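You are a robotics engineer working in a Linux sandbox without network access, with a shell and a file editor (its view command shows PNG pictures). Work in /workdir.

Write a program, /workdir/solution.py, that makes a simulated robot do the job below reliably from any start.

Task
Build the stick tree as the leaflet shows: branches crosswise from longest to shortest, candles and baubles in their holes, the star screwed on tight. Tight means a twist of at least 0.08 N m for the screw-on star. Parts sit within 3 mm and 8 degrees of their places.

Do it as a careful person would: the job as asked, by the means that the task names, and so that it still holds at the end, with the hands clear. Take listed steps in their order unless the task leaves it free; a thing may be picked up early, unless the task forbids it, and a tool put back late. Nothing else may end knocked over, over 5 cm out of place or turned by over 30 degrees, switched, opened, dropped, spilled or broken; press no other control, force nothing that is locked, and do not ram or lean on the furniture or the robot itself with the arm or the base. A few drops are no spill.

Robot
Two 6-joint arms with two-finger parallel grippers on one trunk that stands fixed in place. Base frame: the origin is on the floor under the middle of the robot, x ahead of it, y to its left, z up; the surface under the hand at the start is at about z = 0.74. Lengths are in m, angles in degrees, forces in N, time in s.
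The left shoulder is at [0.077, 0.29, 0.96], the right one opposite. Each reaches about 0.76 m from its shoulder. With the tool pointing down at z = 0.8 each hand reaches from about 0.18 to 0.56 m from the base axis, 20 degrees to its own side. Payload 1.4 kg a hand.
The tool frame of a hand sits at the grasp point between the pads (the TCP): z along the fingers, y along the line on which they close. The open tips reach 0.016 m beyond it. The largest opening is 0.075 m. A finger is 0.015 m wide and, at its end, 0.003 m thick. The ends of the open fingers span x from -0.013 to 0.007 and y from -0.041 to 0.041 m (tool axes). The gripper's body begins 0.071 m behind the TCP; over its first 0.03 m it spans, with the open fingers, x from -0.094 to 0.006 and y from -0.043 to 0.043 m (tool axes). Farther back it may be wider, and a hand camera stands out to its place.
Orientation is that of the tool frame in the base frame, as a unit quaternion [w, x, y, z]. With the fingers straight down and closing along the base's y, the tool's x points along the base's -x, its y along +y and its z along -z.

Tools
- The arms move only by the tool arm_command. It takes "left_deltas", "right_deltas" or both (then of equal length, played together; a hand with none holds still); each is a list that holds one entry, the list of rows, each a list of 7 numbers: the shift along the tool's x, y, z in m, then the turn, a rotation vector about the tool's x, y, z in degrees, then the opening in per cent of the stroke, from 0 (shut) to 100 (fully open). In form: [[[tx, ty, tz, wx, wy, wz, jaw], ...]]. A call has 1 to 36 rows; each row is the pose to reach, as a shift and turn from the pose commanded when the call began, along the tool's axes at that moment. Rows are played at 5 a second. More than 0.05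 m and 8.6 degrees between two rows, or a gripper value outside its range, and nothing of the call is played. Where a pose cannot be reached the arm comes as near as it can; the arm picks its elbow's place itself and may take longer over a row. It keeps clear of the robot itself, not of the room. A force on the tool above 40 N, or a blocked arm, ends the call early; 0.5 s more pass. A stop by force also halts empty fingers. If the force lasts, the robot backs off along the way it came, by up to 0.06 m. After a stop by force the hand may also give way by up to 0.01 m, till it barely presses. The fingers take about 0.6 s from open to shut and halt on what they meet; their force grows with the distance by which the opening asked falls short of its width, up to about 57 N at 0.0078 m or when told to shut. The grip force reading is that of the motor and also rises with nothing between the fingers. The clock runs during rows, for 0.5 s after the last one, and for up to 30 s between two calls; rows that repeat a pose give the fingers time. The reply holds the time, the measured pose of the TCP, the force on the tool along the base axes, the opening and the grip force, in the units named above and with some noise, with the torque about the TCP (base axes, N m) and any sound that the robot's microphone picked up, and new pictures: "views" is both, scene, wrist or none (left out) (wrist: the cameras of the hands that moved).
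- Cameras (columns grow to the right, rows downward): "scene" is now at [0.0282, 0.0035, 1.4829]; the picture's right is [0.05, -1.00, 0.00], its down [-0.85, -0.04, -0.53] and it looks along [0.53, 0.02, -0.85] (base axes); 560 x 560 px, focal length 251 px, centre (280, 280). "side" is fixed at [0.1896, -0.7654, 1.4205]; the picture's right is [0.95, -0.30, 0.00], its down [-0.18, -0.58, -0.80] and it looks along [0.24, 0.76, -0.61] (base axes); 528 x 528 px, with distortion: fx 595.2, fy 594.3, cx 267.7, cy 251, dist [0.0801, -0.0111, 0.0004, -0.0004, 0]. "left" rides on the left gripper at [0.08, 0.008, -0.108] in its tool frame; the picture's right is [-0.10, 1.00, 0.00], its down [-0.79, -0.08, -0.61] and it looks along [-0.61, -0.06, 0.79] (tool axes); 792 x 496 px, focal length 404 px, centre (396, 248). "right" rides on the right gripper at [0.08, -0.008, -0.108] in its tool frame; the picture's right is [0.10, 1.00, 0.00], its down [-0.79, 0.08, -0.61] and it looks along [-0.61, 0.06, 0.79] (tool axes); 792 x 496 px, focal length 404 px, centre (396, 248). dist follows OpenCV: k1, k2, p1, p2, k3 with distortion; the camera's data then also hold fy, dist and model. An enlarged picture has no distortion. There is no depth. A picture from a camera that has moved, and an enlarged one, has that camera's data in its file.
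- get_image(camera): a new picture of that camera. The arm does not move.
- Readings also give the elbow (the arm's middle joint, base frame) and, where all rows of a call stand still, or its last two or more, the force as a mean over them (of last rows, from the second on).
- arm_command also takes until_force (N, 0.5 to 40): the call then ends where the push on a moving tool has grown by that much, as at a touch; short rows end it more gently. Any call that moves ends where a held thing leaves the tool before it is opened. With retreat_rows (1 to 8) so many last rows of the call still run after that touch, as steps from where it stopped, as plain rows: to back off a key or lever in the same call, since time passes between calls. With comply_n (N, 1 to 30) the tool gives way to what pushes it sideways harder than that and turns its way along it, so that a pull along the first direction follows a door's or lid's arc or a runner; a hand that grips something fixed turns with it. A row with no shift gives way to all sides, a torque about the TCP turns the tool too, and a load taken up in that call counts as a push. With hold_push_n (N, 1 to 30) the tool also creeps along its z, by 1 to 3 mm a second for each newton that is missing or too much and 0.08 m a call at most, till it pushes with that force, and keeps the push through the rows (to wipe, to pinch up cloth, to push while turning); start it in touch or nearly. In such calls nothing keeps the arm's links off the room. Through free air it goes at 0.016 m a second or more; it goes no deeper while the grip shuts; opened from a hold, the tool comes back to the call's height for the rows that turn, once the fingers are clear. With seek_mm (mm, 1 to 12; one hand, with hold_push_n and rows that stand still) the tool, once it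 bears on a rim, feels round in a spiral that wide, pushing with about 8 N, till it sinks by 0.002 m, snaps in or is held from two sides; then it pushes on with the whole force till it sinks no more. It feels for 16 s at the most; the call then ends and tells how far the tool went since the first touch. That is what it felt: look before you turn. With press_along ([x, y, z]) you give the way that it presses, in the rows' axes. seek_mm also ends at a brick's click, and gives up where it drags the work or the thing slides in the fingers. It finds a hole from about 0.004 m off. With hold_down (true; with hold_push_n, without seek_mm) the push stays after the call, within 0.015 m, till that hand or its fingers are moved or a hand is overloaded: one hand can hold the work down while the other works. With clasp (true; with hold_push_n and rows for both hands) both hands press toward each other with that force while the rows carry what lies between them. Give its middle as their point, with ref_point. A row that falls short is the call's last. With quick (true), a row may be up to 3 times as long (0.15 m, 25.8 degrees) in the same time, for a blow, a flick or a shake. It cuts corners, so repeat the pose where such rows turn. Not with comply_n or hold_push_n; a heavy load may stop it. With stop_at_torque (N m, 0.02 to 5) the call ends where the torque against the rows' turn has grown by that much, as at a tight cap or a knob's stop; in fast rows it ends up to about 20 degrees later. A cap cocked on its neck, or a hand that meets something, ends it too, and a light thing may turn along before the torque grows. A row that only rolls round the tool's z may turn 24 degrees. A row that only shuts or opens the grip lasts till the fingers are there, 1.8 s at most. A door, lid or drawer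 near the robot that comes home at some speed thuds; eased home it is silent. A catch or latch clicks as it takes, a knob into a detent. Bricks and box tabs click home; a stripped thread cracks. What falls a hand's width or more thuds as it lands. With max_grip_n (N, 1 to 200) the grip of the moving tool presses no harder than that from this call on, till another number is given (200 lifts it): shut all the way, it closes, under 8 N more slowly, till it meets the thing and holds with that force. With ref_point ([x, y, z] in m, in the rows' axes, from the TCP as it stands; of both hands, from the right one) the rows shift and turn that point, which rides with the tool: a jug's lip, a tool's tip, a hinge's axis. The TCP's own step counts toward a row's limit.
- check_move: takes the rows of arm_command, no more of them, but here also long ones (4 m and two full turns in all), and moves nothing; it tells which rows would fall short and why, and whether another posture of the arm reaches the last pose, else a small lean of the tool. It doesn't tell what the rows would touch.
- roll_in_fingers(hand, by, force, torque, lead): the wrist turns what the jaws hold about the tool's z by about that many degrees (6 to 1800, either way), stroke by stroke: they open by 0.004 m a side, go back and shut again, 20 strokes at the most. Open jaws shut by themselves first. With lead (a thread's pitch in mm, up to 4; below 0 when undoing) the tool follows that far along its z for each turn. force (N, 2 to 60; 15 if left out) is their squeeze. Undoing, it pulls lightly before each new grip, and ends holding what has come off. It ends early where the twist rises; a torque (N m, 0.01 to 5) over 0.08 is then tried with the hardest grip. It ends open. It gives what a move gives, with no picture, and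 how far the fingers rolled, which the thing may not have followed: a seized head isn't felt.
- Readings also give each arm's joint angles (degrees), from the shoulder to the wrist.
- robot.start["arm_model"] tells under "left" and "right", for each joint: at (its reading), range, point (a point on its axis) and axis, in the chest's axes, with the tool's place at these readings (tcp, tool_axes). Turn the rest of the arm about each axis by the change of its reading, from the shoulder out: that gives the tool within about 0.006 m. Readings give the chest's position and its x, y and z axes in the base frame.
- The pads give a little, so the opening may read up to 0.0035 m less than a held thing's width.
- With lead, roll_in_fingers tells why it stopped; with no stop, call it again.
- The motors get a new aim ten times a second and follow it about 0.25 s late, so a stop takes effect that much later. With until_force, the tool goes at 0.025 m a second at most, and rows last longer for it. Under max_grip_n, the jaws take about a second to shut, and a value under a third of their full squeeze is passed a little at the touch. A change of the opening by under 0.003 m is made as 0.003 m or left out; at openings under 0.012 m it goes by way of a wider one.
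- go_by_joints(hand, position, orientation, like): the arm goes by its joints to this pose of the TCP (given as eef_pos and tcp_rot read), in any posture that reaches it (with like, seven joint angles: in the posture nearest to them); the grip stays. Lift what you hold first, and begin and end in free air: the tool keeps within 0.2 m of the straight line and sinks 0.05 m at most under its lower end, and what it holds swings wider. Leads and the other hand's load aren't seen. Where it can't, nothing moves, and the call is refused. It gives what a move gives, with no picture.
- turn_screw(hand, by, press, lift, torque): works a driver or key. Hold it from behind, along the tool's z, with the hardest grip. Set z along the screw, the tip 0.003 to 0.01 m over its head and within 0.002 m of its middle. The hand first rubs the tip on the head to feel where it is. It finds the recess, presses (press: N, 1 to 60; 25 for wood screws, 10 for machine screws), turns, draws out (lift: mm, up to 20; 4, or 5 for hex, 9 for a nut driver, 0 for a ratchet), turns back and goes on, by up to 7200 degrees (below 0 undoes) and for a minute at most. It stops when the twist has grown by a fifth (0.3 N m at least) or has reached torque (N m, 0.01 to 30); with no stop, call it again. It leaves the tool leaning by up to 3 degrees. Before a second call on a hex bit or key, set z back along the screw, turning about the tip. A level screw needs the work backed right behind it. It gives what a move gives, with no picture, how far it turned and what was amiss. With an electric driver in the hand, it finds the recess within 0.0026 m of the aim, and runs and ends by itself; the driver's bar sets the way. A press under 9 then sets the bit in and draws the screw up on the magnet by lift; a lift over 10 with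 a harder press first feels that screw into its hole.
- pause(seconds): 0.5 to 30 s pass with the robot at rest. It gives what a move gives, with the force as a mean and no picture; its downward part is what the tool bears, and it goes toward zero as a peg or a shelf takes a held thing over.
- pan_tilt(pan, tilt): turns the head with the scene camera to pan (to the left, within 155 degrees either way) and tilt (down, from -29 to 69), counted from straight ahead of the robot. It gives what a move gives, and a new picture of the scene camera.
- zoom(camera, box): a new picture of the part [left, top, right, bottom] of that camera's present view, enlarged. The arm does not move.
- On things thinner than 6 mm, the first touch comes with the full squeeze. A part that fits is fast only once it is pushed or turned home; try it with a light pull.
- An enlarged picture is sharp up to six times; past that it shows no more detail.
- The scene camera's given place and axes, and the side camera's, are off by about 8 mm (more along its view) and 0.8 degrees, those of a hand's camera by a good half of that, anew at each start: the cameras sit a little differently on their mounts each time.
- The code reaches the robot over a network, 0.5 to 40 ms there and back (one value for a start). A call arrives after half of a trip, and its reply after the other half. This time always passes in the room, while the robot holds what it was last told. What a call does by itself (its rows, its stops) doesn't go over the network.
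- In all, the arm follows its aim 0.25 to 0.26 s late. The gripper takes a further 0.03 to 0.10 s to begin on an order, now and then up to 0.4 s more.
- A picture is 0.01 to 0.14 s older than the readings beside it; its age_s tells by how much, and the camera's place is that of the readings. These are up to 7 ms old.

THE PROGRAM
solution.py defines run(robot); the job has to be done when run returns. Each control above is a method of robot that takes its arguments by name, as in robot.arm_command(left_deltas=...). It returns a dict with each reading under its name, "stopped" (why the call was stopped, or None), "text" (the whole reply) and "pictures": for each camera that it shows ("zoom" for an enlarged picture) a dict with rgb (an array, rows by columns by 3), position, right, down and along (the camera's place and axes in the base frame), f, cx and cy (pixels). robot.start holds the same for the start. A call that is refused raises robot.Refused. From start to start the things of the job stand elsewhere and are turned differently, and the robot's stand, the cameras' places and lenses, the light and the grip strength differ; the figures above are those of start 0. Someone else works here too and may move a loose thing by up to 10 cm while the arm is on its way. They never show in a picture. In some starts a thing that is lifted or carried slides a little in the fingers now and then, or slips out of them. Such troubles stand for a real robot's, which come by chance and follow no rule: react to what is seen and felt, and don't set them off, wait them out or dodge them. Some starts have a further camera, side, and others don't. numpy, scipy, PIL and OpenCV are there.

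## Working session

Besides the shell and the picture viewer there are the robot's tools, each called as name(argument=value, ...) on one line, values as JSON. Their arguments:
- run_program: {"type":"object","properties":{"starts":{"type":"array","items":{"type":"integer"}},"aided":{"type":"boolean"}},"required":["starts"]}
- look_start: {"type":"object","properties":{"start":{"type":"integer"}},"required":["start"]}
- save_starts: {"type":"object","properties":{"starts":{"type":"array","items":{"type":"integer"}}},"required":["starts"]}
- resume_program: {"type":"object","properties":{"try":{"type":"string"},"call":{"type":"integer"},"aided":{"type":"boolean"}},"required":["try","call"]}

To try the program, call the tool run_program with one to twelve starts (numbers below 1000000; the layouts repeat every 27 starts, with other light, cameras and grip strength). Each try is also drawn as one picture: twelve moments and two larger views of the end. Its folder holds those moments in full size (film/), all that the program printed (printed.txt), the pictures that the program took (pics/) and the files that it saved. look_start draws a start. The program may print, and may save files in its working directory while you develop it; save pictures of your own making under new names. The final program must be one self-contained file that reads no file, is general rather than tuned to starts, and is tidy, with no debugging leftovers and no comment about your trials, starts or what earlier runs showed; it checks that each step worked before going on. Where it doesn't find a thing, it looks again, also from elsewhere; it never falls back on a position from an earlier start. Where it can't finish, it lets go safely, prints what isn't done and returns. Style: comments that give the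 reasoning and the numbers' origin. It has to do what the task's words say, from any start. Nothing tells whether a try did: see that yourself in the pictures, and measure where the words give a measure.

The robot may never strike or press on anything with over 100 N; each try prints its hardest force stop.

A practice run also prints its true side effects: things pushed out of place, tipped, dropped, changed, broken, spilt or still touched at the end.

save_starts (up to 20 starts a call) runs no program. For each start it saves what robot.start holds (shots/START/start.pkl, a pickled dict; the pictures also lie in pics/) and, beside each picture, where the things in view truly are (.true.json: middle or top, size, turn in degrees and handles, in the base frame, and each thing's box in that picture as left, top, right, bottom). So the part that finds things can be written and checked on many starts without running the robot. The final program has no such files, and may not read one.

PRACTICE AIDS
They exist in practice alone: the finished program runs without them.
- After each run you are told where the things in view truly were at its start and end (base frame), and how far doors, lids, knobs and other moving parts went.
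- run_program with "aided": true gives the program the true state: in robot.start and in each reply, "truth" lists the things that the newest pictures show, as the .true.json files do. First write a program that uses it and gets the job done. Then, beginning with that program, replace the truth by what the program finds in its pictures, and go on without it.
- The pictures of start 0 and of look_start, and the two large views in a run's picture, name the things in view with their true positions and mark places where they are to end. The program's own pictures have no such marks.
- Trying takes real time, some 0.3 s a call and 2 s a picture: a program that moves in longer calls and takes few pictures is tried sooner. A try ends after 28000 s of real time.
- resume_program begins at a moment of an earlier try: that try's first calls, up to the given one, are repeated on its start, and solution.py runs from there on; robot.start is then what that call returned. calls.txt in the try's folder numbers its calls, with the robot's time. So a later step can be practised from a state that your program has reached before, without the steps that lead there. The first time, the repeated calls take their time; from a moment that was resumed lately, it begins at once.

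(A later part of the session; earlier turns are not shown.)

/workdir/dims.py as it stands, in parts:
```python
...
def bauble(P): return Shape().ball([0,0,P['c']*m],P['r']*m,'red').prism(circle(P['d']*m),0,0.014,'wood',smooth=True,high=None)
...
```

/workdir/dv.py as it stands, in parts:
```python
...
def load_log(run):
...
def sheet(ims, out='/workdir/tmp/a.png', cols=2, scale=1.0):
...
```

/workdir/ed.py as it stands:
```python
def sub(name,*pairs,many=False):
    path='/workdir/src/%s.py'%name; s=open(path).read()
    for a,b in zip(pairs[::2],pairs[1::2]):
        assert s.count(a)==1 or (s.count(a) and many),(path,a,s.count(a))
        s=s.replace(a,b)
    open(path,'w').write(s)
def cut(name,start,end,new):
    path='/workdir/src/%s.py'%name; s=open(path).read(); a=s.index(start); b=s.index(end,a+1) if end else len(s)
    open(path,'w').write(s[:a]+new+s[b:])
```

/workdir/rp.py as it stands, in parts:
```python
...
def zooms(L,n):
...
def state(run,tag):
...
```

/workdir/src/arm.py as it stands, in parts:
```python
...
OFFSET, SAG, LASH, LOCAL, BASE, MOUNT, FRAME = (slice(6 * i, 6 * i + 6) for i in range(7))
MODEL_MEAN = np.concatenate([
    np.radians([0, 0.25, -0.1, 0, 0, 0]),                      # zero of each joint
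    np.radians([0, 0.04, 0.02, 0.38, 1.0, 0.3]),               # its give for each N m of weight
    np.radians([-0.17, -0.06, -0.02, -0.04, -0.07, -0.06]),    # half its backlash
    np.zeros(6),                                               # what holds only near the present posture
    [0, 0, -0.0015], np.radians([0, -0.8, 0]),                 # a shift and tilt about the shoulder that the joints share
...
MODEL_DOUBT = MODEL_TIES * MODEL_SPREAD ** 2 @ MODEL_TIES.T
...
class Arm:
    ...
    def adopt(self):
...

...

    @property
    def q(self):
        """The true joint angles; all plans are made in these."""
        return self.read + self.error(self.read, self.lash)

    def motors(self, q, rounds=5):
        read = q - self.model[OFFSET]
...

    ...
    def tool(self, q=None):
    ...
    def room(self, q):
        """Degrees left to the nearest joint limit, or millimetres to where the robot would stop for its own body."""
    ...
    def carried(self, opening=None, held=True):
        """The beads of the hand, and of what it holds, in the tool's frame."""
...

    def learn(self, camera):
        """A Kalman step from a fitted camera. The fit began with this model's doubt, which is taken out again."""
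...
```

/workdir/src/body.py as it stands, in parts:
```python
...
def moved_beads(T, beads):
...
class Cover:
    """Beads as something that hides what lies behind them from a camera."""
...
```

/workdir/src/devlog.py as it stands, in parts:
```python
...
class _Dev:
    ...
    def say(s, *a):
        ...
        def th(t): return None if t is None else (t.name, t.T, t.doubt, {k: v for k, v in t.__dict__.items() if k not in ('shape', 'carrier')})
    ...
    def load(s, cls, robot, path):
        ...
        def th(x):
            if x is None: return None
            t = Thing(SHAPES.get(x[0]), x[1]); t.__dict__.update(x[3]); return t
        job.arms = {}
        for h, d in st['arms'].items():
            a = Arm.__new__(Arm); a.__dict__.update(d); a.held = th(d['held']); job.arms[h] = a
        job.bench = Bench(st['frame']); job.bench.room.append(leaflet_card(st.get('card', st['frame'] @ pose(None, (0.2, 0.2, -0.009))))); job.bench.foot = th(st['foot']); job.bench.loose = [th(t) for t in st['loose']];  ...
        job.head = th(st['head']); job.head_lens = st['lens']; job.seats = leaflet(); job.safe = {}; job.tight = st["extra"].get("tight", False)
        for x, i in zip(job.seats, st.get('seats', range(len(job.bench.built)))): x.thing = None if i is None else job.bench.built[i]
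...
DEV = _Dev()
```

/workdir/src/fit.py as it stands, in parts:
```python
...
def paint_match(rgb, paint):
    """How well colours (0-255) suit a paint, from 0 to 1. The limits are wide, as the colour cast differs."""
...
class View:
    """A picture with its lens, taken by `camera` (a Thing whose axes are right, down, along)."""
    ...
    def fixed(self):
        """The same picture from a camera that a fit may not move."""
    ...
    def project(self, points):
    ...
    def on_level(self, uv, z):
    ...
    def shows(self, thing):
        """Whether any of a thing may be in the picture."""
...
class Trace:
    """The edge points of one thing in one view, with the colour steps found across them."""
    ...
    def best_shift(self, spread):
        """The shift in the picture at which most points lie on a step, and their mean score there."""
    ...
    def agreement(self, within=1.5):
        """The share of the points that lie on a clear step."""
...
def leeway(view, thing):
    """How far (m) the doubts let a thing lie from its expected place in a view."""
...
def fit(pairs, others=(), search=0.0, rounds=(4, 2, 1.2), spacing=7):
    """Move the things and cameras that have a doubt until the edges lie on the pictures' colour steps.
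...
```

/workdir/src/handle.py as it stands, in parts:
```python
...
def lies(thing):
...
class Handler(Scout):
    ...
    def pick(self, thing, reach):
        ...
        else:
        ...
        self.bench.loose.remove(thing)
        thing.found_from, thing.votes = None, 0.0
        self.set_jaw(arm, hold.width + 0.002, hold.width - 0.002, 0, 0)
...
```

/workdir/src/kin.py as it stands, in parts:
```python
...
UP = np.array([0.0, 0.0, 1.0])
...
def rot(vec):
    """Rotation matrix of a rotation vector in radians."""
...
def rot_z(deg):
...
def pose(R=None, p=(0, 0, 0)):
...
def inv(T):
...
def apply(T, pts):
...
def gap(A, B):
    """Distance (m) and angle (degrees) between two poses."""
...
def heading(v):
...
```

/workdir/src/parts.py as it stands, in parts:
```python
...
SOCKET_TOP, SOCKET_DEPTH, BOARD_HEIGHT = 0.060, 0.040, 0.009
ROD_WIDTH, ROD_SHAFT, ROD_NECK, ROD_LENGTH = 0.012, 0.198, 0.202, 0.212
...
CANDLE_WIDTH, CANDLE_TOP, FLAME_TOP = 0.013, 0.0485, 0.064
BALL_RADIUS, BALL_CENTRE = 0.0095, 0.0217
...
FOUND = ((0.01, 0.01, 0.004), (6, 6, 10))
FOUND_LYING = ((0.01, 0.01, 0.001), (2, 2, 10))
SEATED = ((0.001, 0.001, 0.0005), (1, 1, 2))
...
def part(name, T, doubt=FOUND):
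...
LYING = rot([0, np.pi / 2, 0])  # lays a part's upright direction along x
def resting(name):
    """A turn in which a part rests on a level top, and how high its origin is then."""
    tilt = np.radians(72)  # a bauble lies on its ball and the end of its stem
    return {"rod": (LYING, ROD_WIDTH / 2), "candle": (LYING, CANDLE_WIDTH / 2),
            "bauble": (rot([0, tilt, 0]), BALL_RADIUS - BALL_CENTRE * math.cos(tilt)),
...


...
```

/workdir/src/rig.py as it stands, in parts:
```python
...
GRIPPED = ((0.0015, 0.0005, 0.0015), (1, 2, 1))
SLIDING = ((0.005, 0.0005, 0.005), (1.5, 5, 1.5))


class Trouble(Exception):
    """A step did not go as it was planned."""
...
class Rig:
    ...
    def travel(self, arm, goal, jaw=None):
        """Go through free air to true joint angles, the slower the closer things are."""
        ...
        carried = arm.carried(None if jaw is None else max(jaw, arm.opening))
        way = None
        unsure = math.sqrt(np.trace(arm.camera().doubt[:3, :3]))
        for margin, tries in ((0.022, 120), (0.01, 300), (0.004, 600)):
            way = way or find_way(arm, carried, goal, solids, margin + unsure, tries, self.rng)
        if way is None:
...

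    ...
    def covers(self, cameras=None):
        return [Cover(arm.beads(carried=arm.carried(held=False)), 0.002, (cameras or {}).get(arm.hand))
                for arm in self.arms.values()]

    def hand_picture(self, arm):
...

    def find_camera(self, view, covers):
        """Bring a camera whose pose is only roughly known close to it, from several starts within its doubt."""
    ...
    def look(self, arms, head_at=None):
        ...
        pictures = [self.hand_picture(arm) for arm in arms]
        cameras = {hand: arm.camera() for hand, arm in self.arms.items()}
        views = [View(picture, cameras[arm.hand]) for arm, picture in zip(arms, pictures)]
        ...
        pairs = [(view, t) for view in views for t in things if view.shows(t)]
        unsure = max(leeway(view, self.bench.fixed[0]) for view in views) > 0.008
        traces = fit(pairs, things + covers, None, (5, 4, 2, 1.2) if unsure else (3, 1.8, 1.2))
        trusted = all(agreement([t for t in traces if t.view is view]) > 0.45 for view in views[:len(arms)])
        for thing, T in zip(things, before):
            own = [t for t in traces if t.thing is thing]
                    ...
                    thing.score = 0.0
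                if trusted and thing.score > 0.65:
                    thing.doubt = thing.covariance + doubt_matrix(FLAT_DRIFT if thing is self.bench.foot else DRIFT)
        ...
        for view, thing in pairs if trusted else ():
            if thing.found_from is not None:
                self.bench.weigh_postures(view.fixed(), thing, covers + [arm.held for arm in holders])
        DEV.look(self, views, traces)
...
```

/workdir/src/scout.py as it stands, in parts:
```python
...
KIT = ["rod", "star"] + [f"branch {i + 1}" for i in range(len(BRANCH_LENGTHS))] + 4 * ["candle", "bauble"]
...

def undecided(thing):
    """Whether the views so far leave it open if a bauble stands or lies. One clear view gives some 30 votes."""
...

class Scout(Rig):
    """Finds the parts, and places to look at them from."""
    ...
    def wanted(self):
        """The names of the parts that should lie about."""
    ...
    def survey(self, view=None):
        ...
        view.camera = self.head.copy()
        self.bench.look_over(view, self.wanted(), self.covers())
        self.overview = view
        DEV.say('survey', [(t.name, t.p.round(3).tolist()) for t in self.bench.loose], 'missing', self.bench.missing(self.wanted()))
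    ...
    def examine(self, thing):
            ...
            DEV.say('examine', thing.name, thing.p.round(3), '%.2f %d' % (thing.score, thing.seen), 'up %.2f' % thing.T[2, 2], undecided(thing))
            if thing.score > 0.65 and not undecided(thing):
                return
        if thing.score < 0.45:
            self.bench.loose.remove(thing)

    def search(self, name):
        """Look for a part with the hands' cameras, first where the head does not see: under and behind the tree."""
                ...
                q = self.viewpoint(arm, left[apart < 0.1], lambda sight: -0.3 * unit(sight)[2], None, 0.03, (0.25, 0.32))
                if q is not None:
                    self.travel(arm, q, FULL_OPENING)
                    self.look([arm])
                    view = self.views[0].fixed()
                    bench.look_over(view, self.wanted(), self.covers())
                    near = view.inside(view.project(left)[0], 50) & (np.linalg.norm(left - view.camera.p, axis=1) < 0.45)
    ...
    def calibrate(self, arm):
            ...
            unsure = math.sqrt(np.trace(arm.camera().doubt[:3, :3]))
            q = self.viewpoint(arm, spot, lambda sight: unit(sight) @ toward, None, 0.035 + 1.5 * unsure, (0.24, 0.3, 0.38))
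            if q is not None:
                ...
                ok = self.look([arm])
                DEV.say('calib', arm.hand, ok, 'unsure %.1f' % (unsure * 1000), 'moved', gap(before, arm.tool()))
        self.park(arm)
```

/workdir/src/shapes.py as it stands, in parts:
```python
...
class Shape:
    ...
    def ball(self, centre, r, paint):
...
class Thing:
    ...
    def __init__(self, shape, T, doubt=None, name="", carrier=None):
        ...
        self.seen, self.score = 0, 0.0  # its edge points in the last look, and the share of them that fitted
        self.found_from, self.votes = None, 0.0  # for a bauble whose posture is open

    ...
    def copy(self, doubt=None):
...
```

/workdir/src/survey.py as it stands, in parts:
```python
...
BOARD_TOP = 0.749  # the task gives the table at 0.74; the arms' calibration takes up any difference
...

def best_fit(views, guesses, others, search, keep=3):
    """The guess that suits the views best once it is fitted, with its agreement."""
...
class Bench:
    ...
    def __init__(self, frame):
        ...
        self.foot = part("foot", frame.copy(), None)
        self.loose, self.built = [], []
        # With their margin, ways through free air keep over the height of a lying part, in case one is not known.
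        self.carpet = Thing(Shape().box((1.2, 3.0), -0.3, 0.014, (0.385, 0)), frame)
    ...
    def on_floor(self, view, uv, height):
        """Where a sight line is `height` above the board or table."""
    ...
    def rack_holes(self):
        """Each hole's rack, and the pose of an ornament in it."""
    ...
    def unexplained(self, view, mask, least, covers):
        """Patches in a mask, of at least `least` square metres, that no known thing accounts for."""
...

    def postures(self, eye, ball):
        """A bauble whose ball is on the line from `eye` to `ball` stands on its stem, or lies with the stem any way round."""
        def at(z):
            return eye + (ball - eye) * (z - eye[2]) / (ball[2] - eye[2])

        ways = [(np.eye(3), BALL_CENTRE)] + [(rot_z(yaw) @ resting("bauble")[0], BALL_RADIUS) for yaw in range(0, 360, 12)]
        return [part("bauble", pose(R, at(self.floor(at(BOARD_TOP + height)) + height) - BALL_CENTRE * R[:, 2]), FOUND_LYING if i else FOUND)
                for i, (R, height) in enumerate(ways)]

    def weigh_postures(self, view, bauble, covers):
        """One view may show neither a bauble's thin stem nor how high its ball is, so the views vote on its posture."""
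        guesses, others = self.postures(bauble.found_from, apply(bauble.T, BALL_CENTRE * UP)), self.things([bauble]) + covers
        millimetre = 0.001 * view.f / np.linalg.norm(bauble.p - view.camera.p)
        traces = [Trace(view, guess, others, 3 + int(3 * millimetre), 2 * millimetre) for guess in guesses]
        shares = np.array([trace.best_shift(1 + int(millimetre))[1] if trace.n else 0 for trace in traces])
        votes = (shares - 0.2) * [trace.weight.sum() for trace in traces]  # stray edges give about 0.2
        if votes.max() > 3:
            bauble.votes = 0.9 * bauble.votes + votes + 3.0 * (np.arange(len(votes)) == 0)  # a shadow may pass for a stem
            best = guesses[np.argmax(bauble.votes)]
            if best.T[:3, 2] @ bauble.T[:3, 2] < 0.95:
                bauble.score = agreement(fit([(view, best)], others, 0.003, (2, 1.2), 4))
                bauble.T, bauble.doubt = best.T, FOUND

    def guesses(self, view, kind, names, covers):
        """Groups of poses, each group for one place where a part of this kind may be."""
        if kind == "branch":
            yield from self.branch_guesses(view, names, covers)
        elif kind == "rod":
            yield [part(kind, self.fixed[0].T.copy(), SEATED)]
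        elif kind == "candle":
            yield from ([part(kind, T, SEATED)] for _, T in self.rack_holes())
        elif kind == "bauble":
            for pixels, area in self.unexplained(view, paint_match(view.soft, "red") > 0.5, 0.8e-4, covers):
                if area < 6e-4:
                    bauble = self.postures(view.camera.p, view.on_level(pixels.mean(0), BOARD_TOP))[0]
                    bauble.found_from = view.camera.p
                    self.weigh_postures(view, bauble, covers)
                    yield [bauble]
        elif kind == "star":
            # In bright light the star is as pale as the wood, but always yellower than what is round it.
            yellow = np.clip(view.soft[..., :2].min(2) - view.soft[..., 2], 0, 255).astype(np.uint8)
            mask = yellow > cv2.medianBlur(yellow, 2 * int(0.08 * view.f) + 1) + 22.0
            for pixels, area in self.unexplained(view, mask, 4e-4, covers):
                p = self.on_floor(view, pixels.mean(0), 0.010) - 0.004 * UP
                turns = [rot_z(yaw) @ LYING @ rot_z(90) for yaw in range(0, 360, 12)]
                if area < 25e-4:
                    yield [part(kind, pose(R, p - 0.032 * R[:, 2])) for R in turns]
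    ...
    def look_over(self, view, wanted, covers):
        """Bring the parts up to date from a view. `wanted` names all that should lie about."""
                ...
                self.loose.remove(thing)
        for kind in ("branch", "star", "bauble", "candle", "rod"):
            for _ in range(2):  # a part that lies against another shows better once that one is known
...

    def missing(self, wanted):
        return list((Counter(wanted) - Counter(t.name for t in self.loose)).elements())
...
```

```bash
cd /workdir && export OMP_NUM_THREADS=1; cat > e4.py <<'EOF'
from ed import *
sub('arm','''    def learn(self, camera):''','''    @property
    def unsure(self):
        """How far (m) a point near the hand may be from where the model has it."""
        return math.sqrt(np.diag(self.camera().doubt) @ np.repeat((1, 0.2 ** 2), 3))

    def learn(self, camera):''')
cut('rig','    def find_camera(self','        cameras = {hand','''    def find_camera(self, arm, picture):
        """Fit an arm's model to a picture while it is still rough, from several starts within its doubt."""
        found = []
        for attempt in range(8):
            camera = arm.camera()
            off = self.rng.multivariate_normal(np.zeros(6), camera.doubt) * (attempt > 0)
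            camera.T = pose(rot(off[3:]) @ camera.T[:3, :3], camera.p + off[:3])
            view, things = View(picture, camera), [t.copy(t.doubt) for t in self.bench.things()]
            traces = fit([(view, t) for t in things if view.shows(t)], self.covers({arm.hand: camera}), None, (5, 4, 2, 1.2))
            found.append((agreement(traces), camera))
            if found[-1][0] > 0.85:
                break
        score, camera = max(found, key=lambda f: f[0])
        DEV.say('   camera', arm.hand, np.round([f[0] for f in found], 2), 'unsure %.1f' % (1000 * arm.unsure))
        if score > 0.7:
            arm.learn(camera)

    def look(self, arms, head_at=None):
        """Fit all that the hands' cameras show, and the head's around `head_at`: the arms' models, the parts and
        what is held are brought up to date. Returns whether the pictures agreed well enough for that."""
        pictures = [self.hand_picture(arm) for arm in arms]
        for arm, picture in zip(arms, pictures):
            if arm.unsure > ROUGH:
                self.find_camera(arm, picture)
''')
sub('rig','''        unsure = max(leeway(view, self.bench.fixed[0]) for view in views) > 0.008
        traces = fit(pairs, things + covers, None, (5, 4, 2, 1.2) if unsure else (3, 1.8, 1.2))
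        trusted = all(agreement([t for t in traces if t.view is view]) > 0.45 for view in views[:len(arms)])
''','''        traces = fit(pairs, things + covers, None, (3, 1.8, 1.2))
        lost = [arm for arm, view in zip(arms, views)
                if agreement([t for t in traces if t.view is view]) < (0.7 if arm.unsure > ROUGH else 0.5)]
        for arm in lost:
            arm.doubt = arm.doubt + 0.01 * MODEL_DOUBT * (arm.unsure < 2 * ROUGH)
        trusted = not lost
''','if trusted and thing.score > 0.65:','if trusted and showed(thing):',
'''            if thing.found_from is not None:
''','''            if thing.found_from is not None and (undecided(thing) or thing.score < 0.8) and gap(view.camera.T, thing.T)[0] < 0.4:
''','''        unsure = math.sqrt(np.trace(arm.camera().doubt[:3, :3]))
''','','margin + unsure,','margin + arm.unsure,',
'''SLIDING = ((0.005, 0.0005, 0.005), (1.5, 5, 1.5))
''','''SLIDING = ((0.005, 0.0005, 0.005), (1.5, 5, 1.5))
ROLLING = ((0.005, 0.002, 0.005), 5)
ROUGH = 0.003  # an arm's model that is less sure than this needs a wide search in the picture
''','''        return [Cover(arm.beads(carried=arm.carried(held=False)), 0.002, (cameras or {}).get(arm.hand))
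                for arm in self.arms.values()]
''','''        """The arms as what hides things. Each goes along with its camera, if that is among `cameras`."""
        covers = []
        for arm in self.arms.values():
            beads, camera = arm.beads(carried=arm.carried(held=False)), (cameras or {}).get(arm.hand)
            covers.append(Cover(moved_beads(camera.T @ inv(arm.tool() @ arm.mount), beads) if camera else beads, 0.002, camera))
        return covers
''')
cut('scout','def undecided(thing):','class Scout','')
sub('scout','''            unsure = math.sqrt(np.trace(arm.camera().doubt[:3, :3]))
''','','0.035 + 1.5 * unsure','0.035 + 1.3 * arm.unsure','(unsure * 1000)','(arm.unsure * 1000)',
'if thing.score > 0.65 and not undecided(thing):','if showed(thing) and not undecided(thing):',
'''        if thing.score < 0.45:
            self.bench.loose.remove(thing)
''','''        if thing.score < 0.45:
            self.bench.loose.remove(thing)
            self.bench.phantoms.append(thing)
''','bench.look_over(view, self.wanted(), self.covers())\n                    near','bench.find_parts(view, self.wanted(), self.covers(), 0.55)\n                    near',
'''            if q is not None:
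                self.travel(arm, q)
                before = arm.tool()
                ok = self.look([arm])
                DEV''','''            with suppress(Trouble):  # one view more or less does not matter
                self.travel(arm, q)
                before = arm.tool()
                ok = self.look([arm])
                DEV''')
sub('rig','''        way = None
        for margin, tries in ((0.022, 120), (0.01, 300), (0.004, 600)):
''','''        way = None
        for margin, tries in () if goal is None else ((0.022, 120), (0.01, 300), (0.004, 600)):
''')
# ---- survey
sub('parts','''    tilt = np.radians(72)  # a bauble lies on its ball and the end of its stem
''','''    tilt = np.radians(75)  # a bauble lies on its ball and the end of its stem
''','FOUND_LYING = ((0.01, 0.01, 0.001), (2, 2, 10))','FOUND_LYING = ((0.01, 0.01, 0.0015), (3, 3, 10))')
sub('survey','''def best_fit(''','''def showed(thing):
    """Whether the last look showed a part where it is thought to be. A bauble has few points, and gleams."""
    return thing.score > (0.55 if thing.name == "bauble" else 0.65)


def undecided(thing):
    """Whether the views so far leave it open if a bauble stands or lies. One clear view gives some 30 votes."""
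    return thing.found_from is not None and (np.ndim(thing.votes) == 0 or abs(thing.votes[0] - thing.votes[1:].max()) < 25)


def stands_out(view, tone, by):
    """Where a tone (0-255) is greater than in the 12 cm round about."""
    tone, half = np.clip(tone, 0, 255).astype(np.uint8), view.pixels(0.06, view.camera.p * (1, 1, 0) + BOARD_TOP * UP)
    return tone > cv2.medianBlur(tone, 2 * min(half, 120) + 1) + float(by)


def best_fit(''','''        self.loose, self.built = [], []
''','''        self.loose, self.built, self.phantoms = [], [], []  # phantoms looked like parts, but not from close by
''','''        ways = [(np.eye(3), BALL_CENTRE)] + [(rot_z(yaw) @ resting("bauble")[0], BALL_RADIUS) for yaw in range(0, 360, 12)]
''','''        ways = [(rot_z(yaw) @ rot([0, np.radians(tilt), 0]), height)
                for tilt, step, height in ((0, 360, BALL_CENTRE), (75, 12, BALL_RADIUS), (112, 15, 0.009), (158, 45, 0.009))
                for yaw in range(0, 360, step)]
''','stands on its stem, or lies with the stem any way round."""','stands on its stem, or lies with the stem any way\n        round: touching the table, or in the air, as the ball is not quite round."""')
cut('survey','''        elif kind == "rod":''','''        elif kind == "bauble":''','''        elif kind == "rod":
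            yield [part(kind, self.fixed[0].T.copy(), SEATED)]
        elif kind == "candle":
            yield from ([part(kind, T, SEATED)] for _, T in self.rack_holes())
        elif kind == "lying rod":
            for mask in stands_out(view, yellow, 12), stands_out(view, 255 - view.soft[..., 1], 25):  # its top, and its shade
                for pixels, _ in self.unexplained(view, mask, 6e-4, covers):
                    points = view.on_level(pixels, self.on_floor(view, pixels.mean(0), ROD_WIDTH / 2)[2])
                    _, spread, axes = np.linalg.svd(np.cov(points.T))
                    if 0.03 ** 2 < spread[0] < 0.08 ** 2 and spread[1] < 0.01 ** 2:
                        yield [part("rod", pose(rot_z(heading(along)) @ LYING, points.mean(0) - back * along))
                               for along in (axes[0], -axes[0]) for back in np.arange(0.06, 0.15, 0.008)]
        elif kind == "lying candle":
            grey = 255 * view.soft.min(2) / (view.soft.max(2) + 20)
            for pixels, area in self.unexplained(view, stands_out(view, grey, 30), 1.5e-4, covers):
                p, turns = self.on_floor(view, pixels.mean(0), CANDLE_WIDTH / 2), [rot_z(yaw) @ LYING for yaw in range(0, 360, 10)]
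                if area < 9e-4:
                    yield [part("candle", pose(R, p - 0.031 * R[:, 2])) for R in turns]
''')
sub('survey','''        if kind == "branch":
            yield from self.branch''','''        yellow = view.soft[..., :2].min(2) - view.soft[..., 2]
        if kind == "branch":
            yield from self.branch''','''            yellow = np.clip(view.soft[..., :2].min(2) - view.soft[..., 2], 0, 255).astype(np.uint8)
            mask = yellow > cv2.medianBlur(yellow, 2 * int(0.08 * view.f) + 1) + 22.0
            for pixels, area in self.unexplained(view, mask, 4e-4, covers):''','''            for pixels, area in self.unexplained(view, stands_out(view, yellow, 22), 4e-4, covers):''')
cut('survey','''        for kind in ("branch", "star"''','''    def missing(''','''        self.find_parts(view, wanted, covers, 0.45)

    def find_parts(self, view, wanted, covers, least):
        """Add those of the wanted parts that a view shows with a score of at least `least`."""
        for kind in ("branch", "star", "rod", "candle", "bauble", "lying rod", "lying candle"):
            for _ in range(2):  # a part that lies against another shows better once that one is known
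                missing = [name for name in self.missing(wanted) if name.startswith(kind.split()[-1])]
                groups = self.guesses(view, kind, sorted(set(missing)), covers) if missing else ()
                found = [best_fit([view], group, self.things() + covers, 0.004, 4) for group in groups if group]
                for thing, score in sorted(found, key=lambda f: -f[1]):
                    doubted = any(t.name == thing.name and gap(t.T, thing.T)[0] < 0.03 for t in self.phantoms)
                    if score > (0.8 if doubted else least) and thing.name in missing and not self.taken(thing):
                        thing.score = score
                        self.loose.append(thing)
                        missing.remove(thing.name)

''')
EOF
python e4.py; cat > t85.py <<'EOF'
from rp import *
import time
L=load_log('025_start9'); p=zooms(L,185); job=state('025_start9','awake'); v=View(p,job.head.copy()); b=job.bench; b.loose=[]; t=time.time()
b.look_over(v,KIT,[]); print(time.time()-t,[(t.name,round(t.score,2),t.p.round(3).tolist(),round(t.T[2,2],2)) for t in b.loose if 'branch' not in t.name], b.missing(KIT))
EOF
python t85.py
```

```text
4.193378210067749 [('star', 0.95, [0.318, -0.229, 0.753], np.float64(-0.01)), ('candle', 0.97, [0.56, 0.172, 0.751], np.float64(1.0)), ('candle', 0.96, [0.56, 0.117, 0.751], np.float64(1.0)), ('candle', 0.96, [0.557, -0.268, 0.751], np.float64(1.0)), ('candle', 0.91, [0.557, -0.213, 0.751], np.float64(1.0)), ('bauble', 0.89, [0.619, -0.39, 0.743], np.float64(0.28)), ('bauble', 0.84, [0.512, -0.082, 0.752], np.float64(0.17)), ('bauble', 0.82, [0.431, -0.458, 0.757], np.float64(-0.39)), ('bauble', 0.75, [0.369, 0.259, 0.749], np.float64(1.0)), ('rod', 0.97, [0.327, 0.023, 0.756], np.float64(-0.01))] []
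```

```bash
cd /workdir && export OMP_NUM_THREADS=1; python - <<'EOF'
from ed import *
sub('survey','''            bauble.votes = 0.9 * bauble.votes + votes + 3.0 * (np.arange(len(votes)) == 0)  # a shadow may pass for a stem
''','''            bauble.votes = 0.9 * bauble.votes + votes + [4 * guess.T[2, 2] for guess in guesses]  # a shadow may pass for a stem
''')
EOF
cat > t86.py <<'EOF'
from rp import *
import time
def tl(r):
    T=r.get('truth') or []
    if isinstance(T,dict): T=T.get('things') or [t for v in T.values() for t in (v['things'] if isinstance(v,dict) else v)]
    return T
if __name__=='__main__':
  for run in sys.argv[1:]:
    L=load_log(run); n=max(e[0] for e in L if e[1]=='zoom' and e[0]<25); job=state(run,'awake'); v=View(zooms(L,n),job.head.copy()); b=job.bench; b.loose=[]
    b.look_over(v,KIT,[]); print(run,[(round(t.score,2),t.p[:2].round(2).tolist(),round(float(t.T[2,2]),1),int(t.votes[0]-t.votes[1:].max()) if np.ndim(t.votes) else None) for t in b.loose if t.name=='bauble'], b.missing(KIT),'%.2f'%min(t.score for t in b.loose if t.name!='bauble'))
    print('    ',[(t['centre'][:2],t['tilt']) for t in tl(L[0][3]) if 'bauble' in t['name']])
    b.find_parts(v,KIT+['rod','candle','bauble','star'],b.room[1:],0.4); print('     extra',[(t.name,round(t.score,2),t.p.round(3).tolist()) for t in b.loose[18:]])
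EOF
python t86.py 023_start12 024_start20 025_start0 025_start2 025_start9 025_start18
```

```text
023_start12 [(0.97, [0.41, -0.37], 0.3, 0), (0.78, [0.43, -0.1], 0.2, -1), (0.78, [0.51, 0.04], 0.2, -1), (0.73, [0.35, 0.38], 1.0, 0)] [] 0.83
     [([0.363, 0.382], 0), ([0.445, -0.115], 0), ([0.532, 0.029], 0)]
     extra [('rod', 0.61, [0.355, -0.154, 0.754]), ('candle', 0.68, [0.56, 0.617, 0.747])]Traceback (most recent call last):
  File "/workdir/t86.py", line 9, in <module>
    L=load_log(run); n=max(e[0] for e in L if e[1]=='zoom' and e[0]<25); job=state(run,'awake'); v=View(zooms(L,n),job.head.copy()); b=job.bench; b.loose=[]
                       ~~~^^^^^^^^^^^^^^^^^^^^^^^^^^^^^^^^^^^^^^^^^^^^^
ValueError: max() iterable argument is empty
```

```bash
cd /workdir && export OMP_NUM_THREADS=1; python - <<'EOF'
from ed import *
sub('survey','[4 * guess.T[2, 2]','[6 * guess.T[2, 2]','(0.8 if doubted else least)','(0.8 if doubted else 0.7 if "lying" in kind else least)')
EOF
python t86.py 025_start0 025_start2 025_start9 025_start18
```

```text
025_start0 [(0.93, [0.48, -0.38], 1.0, 0), (0.91, [0.6, -0.05], 1.0, 5), (0.89, [0.61, -0.23], 1.0, 1), (0.69, [0.41, 0.22], 1.0, 2)] [] 0.85
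     [([0.593, -0.043], 0), ([0.603, -0.222], 0), ([0.4, 0.227], 0)]
     extra [('star', 0.43, [0.531, 0.676, 0.748]), ('bauble', 0.69, [0.53, -0.679, 0.744]), ('rod', 0.71, [0.358, -0.214, 0.754])]
025_start2 [(0.93, [0.6, -0.28], 1.0, 4), (0.84, [0.52, 0.39], 1.0, 0), (0.69, [0.38, 0.21], 1.0, 1)] ['bauble'] 0.71
     [([0.542, 0.404], 75), ([0.61, -0.18], 0), ([0.38, 0.218], 0)]
     extra []
025_start9 [(0.86, [0.43, -0.46], 0.3, 0), (0.85, [0.52, -0.09], 1.0, 0), (0.83, [0.62, -0.39], 0.3, -2), (0.75, [0.37, 0.26], 1.0, 1)] [] 0.84
     [([0.536, -0.091], 0), ([0.65, -0.388], 75), ([0.381, 0.255], 0)]
     extra []
025_start18 [(0.93, [0.61, -0.19], 1.0, 3), (0.92, [0.44, 0.08], 1.0, 0), (0.85, [0.35, -0.4], 1.0, 3), (0.71, [0.41, 0.32], 1.0, 3)] [] 0.86
     [([0.45, 0.085], 0), ([0.611, -0.18], 0), ([0.418, 0.322], 0)]
     extra [('rod', 0.78, [0.406, -0.214, 0.755]), ('candle', 0.7, [0.502, -0.73, 0.747])]
```

```bash
cd /workdir && export OMP_NUM_THREADS=1; grep "examine\|search" runs/025_start2/dev.txt | cut -c1-120 | head -24; cat > t87.py <<'EOF'
from rp import *
L=load_log('025_start2'); n=max(e[0] for e in L if e[1]=='zoom' and e[0]<25); job=state('025_start2','awake'); v=View(zooms(L,n),job.head)
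uv=v.project(np.array([0.58,-0.24,0.755]))[0].astype(int)
sheet([cv2.resize(v.rgb[uv[1]-70:uv[1]+50,uv[0]-130:uv[0]+130],None,fx=3,fy=3)],cols=1)
EOF
python t87.py
```

```text
[491] examine candle [ 0.571 -0.121  0.75 ] 0.88 43 up 1.00 False
[493] examine candle [ 0.572 -0.176  0.751] 0.88 43 up 1.00 False
[496] examine candle [0.569 0.208 0.749] 0.92 33 up 1.00 False
[498] examine candle [0.567 0.264 0.75 ] 0.90 37 up 1.00 False
[685] examine bauble [ 0.597 -0.284  0.748] 0.34 13 up 1.00 True
[688] examine bauble [ 0.597 -0.284  0.748] 0.60 8 up 1.00 True
[691] examine bauble [ 0.597 -0.284  0.748] 0.18 19 up 1.00 True
[834] examine bauble [ 0.597 -0.284  0.748] 0.39 13 up 1.00 True
[838] examine bauble [ 0.597 -0.284  0.748] 0.25 8 up 1.00 True
[841] examine bauble [ 0.597 -0.284  0.748] 0.18 19 up 1.00 True
[868] examine bauble [ 0.596 -0.284  0.748] 0.13 23 up 1.00 True
[871] examine bauble [ 0.596 -0.284  0.748] 0.12 17 up 1.00 True
[875] examine bauble [ 0.596 -0.284  0.748] 0.14 19 up 1.00 True
[878] examine bauble [ 0.372 -0.099  0.751] 0.64 25 up 0.29 True
[882] examine bauble [ 0.372 -0.099  0.751] 0.48 22 up 0.29 False
[885] examine bauble [ 0.37  -0.098  0.751] 0.82 17 up 0.29 False
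[894] examine bauble [0.378 0.209 0.746] 1.00 21 up 1.00 False
[897] examine bauble [ 0.61  -0.185  0.739] 0.64 22 up 1.00 False
[900] examine bauble [ 0.613 -0.188  0.737] 0.79 14 up 1.00 False
[903] examine bauble [ 0.379 -0.088  0.751] 0.83 23 up 0.29 False
[905] examine bauble [ 0.596 -0.284  0.748] 0.31 13 up 1.00 True
[909] examine bauble [ 0.596 -0.284  0.748] 0.19 21 up 1.00 True
[913] examine bauble [ 0.596 -0.284  0.748] 0.24 19 up 1.00 True
[923] examine bauble [0.378 0.208 0.745] 0.93 21 up 1.00 False
```

View /workdir/tmp/a.png

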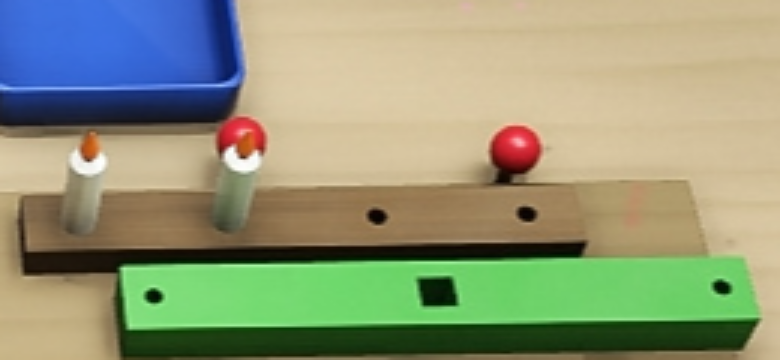

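```bash
cd /workdir && export OMP_NUM_THREADS=1; cat > e5.py <<'EOF'
from ed import *
cut('survey','    def postures(self','    def guesses(self','''    def postures(self, eye, ball):
        """The baubles whose ball is on the line from `eye` to `ball`, by tilt, heading and floor. One stands on its
        stem, or lies with the stem any way round: on the floor, or in the air, as the ball is not quite round."""
        found, near = {}, 0.005 * np.array([(1, 1, 0), (-1, -1, 0)])
        ways = (0, 360, BALL_CENTRE), (75, 12, BALL_RADIUS), (112, 15, 0.009), (158, 45, 0.009)
        for (tilt, step, height), floor in itertools.product(ways, (BOARD_TOP - BOARD_HEIGHT, BOARD_TOP)):
            p = eye + (ball - eye) * (floor + height - eye[2]) / (ball[2] - eye[2])
            for yaw in range(0, 360, step) if floor in map(self.floor, p + near) else ():
                R = rot_z(yaw) @ rot([0, np.radians(tilt), 0])
                found[tilt, yaw, floor] = part("bauble", pose(R, p - BALL_CENTRE * R[:, 2]), FOUND_LYING if tilt else FOUND)
        return found

    def weigh_postures(self, view, bauble, covers):
        """One view may show neither a bauble's thin stem nor how high its ball is, so the views vote on its posture."""
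        guesses, others = self.postures(bauble.found_from, apply(bauble.T, BALL_CENTRE * UP)), self.things([bauble]) + covers
        millimetre, votes = 0.001 * view.f / np.linalg.norm(bauble.p - view.camera.p), {}
        for key, guess in guesses.items():
            trace = Trace(view, guess, others, 3 + int(3 * millimetre), 2 * millimetre)
            # Stray edges give a share of about 0.2.
            votes[key] = trace.n and (trace.best_shift(1 + int(millimetre))[1] - 0.2) * trace.weight.sum()
        if max(votes.values(), default=0) > 3:
            # Most baubles stand, and a shadow may pass for a stem.
            bauble.votes = {key: 0.9 * bauble.votes.get(key, 0) + votes[key] + 6 * guess.T[2, 2] for key, guess in guesses.items()}
            best = guesses[max(votes, key=bauble.votes.get)]
            if best.T[:3, 2] @ bauble.T[:3, 2] < 0.95 or gap(best.T, bauble.T)[0] > 0.006:
                bauble.score = agreement(fit([(view, best)], others, 0.003, (2, 1.2), 4))
                bauble.T, bauble.doubt = best.T, FOUND

''')
cut('survey','''            for pixels, area in self.unexplained(view, paint_match(view.soft, "red")''','''        elif kind == "star":''','''            for pixels, area in self.unexplained(view, paint_match(view.soft, "red") > 0.5, 0.4e-4, covers):
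                if area < 6e-4:
                    bauble = part(kind, pose(None, self.on_floor(view, pixels.mean(0), BALL_CENTRE) - BALL_CENTRE * UP))
                    fit([(view, bauble)], self.things() + covers, 0.007, (2, 1.2), 4)
                    bauble.found_from = view.camera.p
                    self.weigh_postures(view, bauble, covers)
                    yield [bauble]
''')
sub('survey','''    return thing.found_from is not None and (np.ndim(thing.votes) == 0 or abs(thing.votes[0] - thing.votes[1:].max()) < 25)''',
'''    most = max(thing.votes.values(), default=0)
    return thing.found_from is not None and len({(tilt > 0, floor) for (tilt, _, floor), votes in thing.votes.items() if votes > most - 20}) != 1''')
sub('shapes','self.found_from, self.votes = None, 0.0','self.found_from, self.votes = None, {}')
sub('handle','thing.found_from, thing.votes = None, 0.0','thing.found_from, thing.votes = None, {}')
sub('scout','''                DEV.say('calib',''','''                if ok and arm.unsure < ROUGH:
                    self.bench.find_parts(self.views[0].fixed(), self.wanted(), self.covers(), 0.7)
                DEV.say('calib',''')
sub('devlog',"t.__dict__.update(x[3]); return t","t.__dict__.update(x[3]); t.votes = t.votes if isinstance(t.votes, dict) else {}; return t",
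"a.held = th(d['held']); job.arms[h] = a","""a.held = th(d['held']); job.arms[h] = a
            if len(a.model) == 30:
                m = MODEL_MEAN * 0; m[:18] = a.model[:18]; m[FRAME] = a.model[18:24]; m[MOUNT] = a.model[24:]; a.model = m; a.doubt = MODEL_DOUBT * 0.003; a.adopt()""")
EOF
python e5.py; sed -i 's/int(t.votes\[0\]-t.votes\[1:\].max()) if np.ndim(t.votes) else None/round(float(t.p[2]),3)/' t86.py; python t86.py 025_start0 025_start2 025_start9 | grep -v extra
```

```text
025_start0 [(0.93, [0.48, -0.38], 1.0, 0.748), (0.92, [0.6, -0.05], 1.0, 0.748), (0.89, [0.6, -0.23], 1.0, 0.749), (0.71, [0.41, 0.22], 1.0, 0.748)] [] 0.85
     [([0.593, -0.043], 0), ([0.603, -0.222], 0), ([0.4, 0.227], 0)]
025_start2 [(0.93, [0.6, -0.29], 1.0, 0.739), (0.86, [0.63, -0.17], 0.2, 0.744), (0.83, [0.52, 0.39], 1.0, 0.748), (0.69, [0.38, 0.21], 1.0, 0.748)] [] 0.71
     [([0.542, 0.404], 75), ([0.61, -0.18], 0), ([0.38, 0.218], 0)]
025_start9 [(0.86, [0.43, -0.46], 0.3, 0.743), (0.85, [0.52, -0.09], 1.0, 0.748), (0.83, [0.62, -0.39], 0.3, 0.744), (0.75, [0.37, 0.26], 1.0, 0.748)] [] 0.84
     [([0.536, -0.091], 0), ([0.65, -0.388], 75), ([0.381, 0.255], 0)]
```

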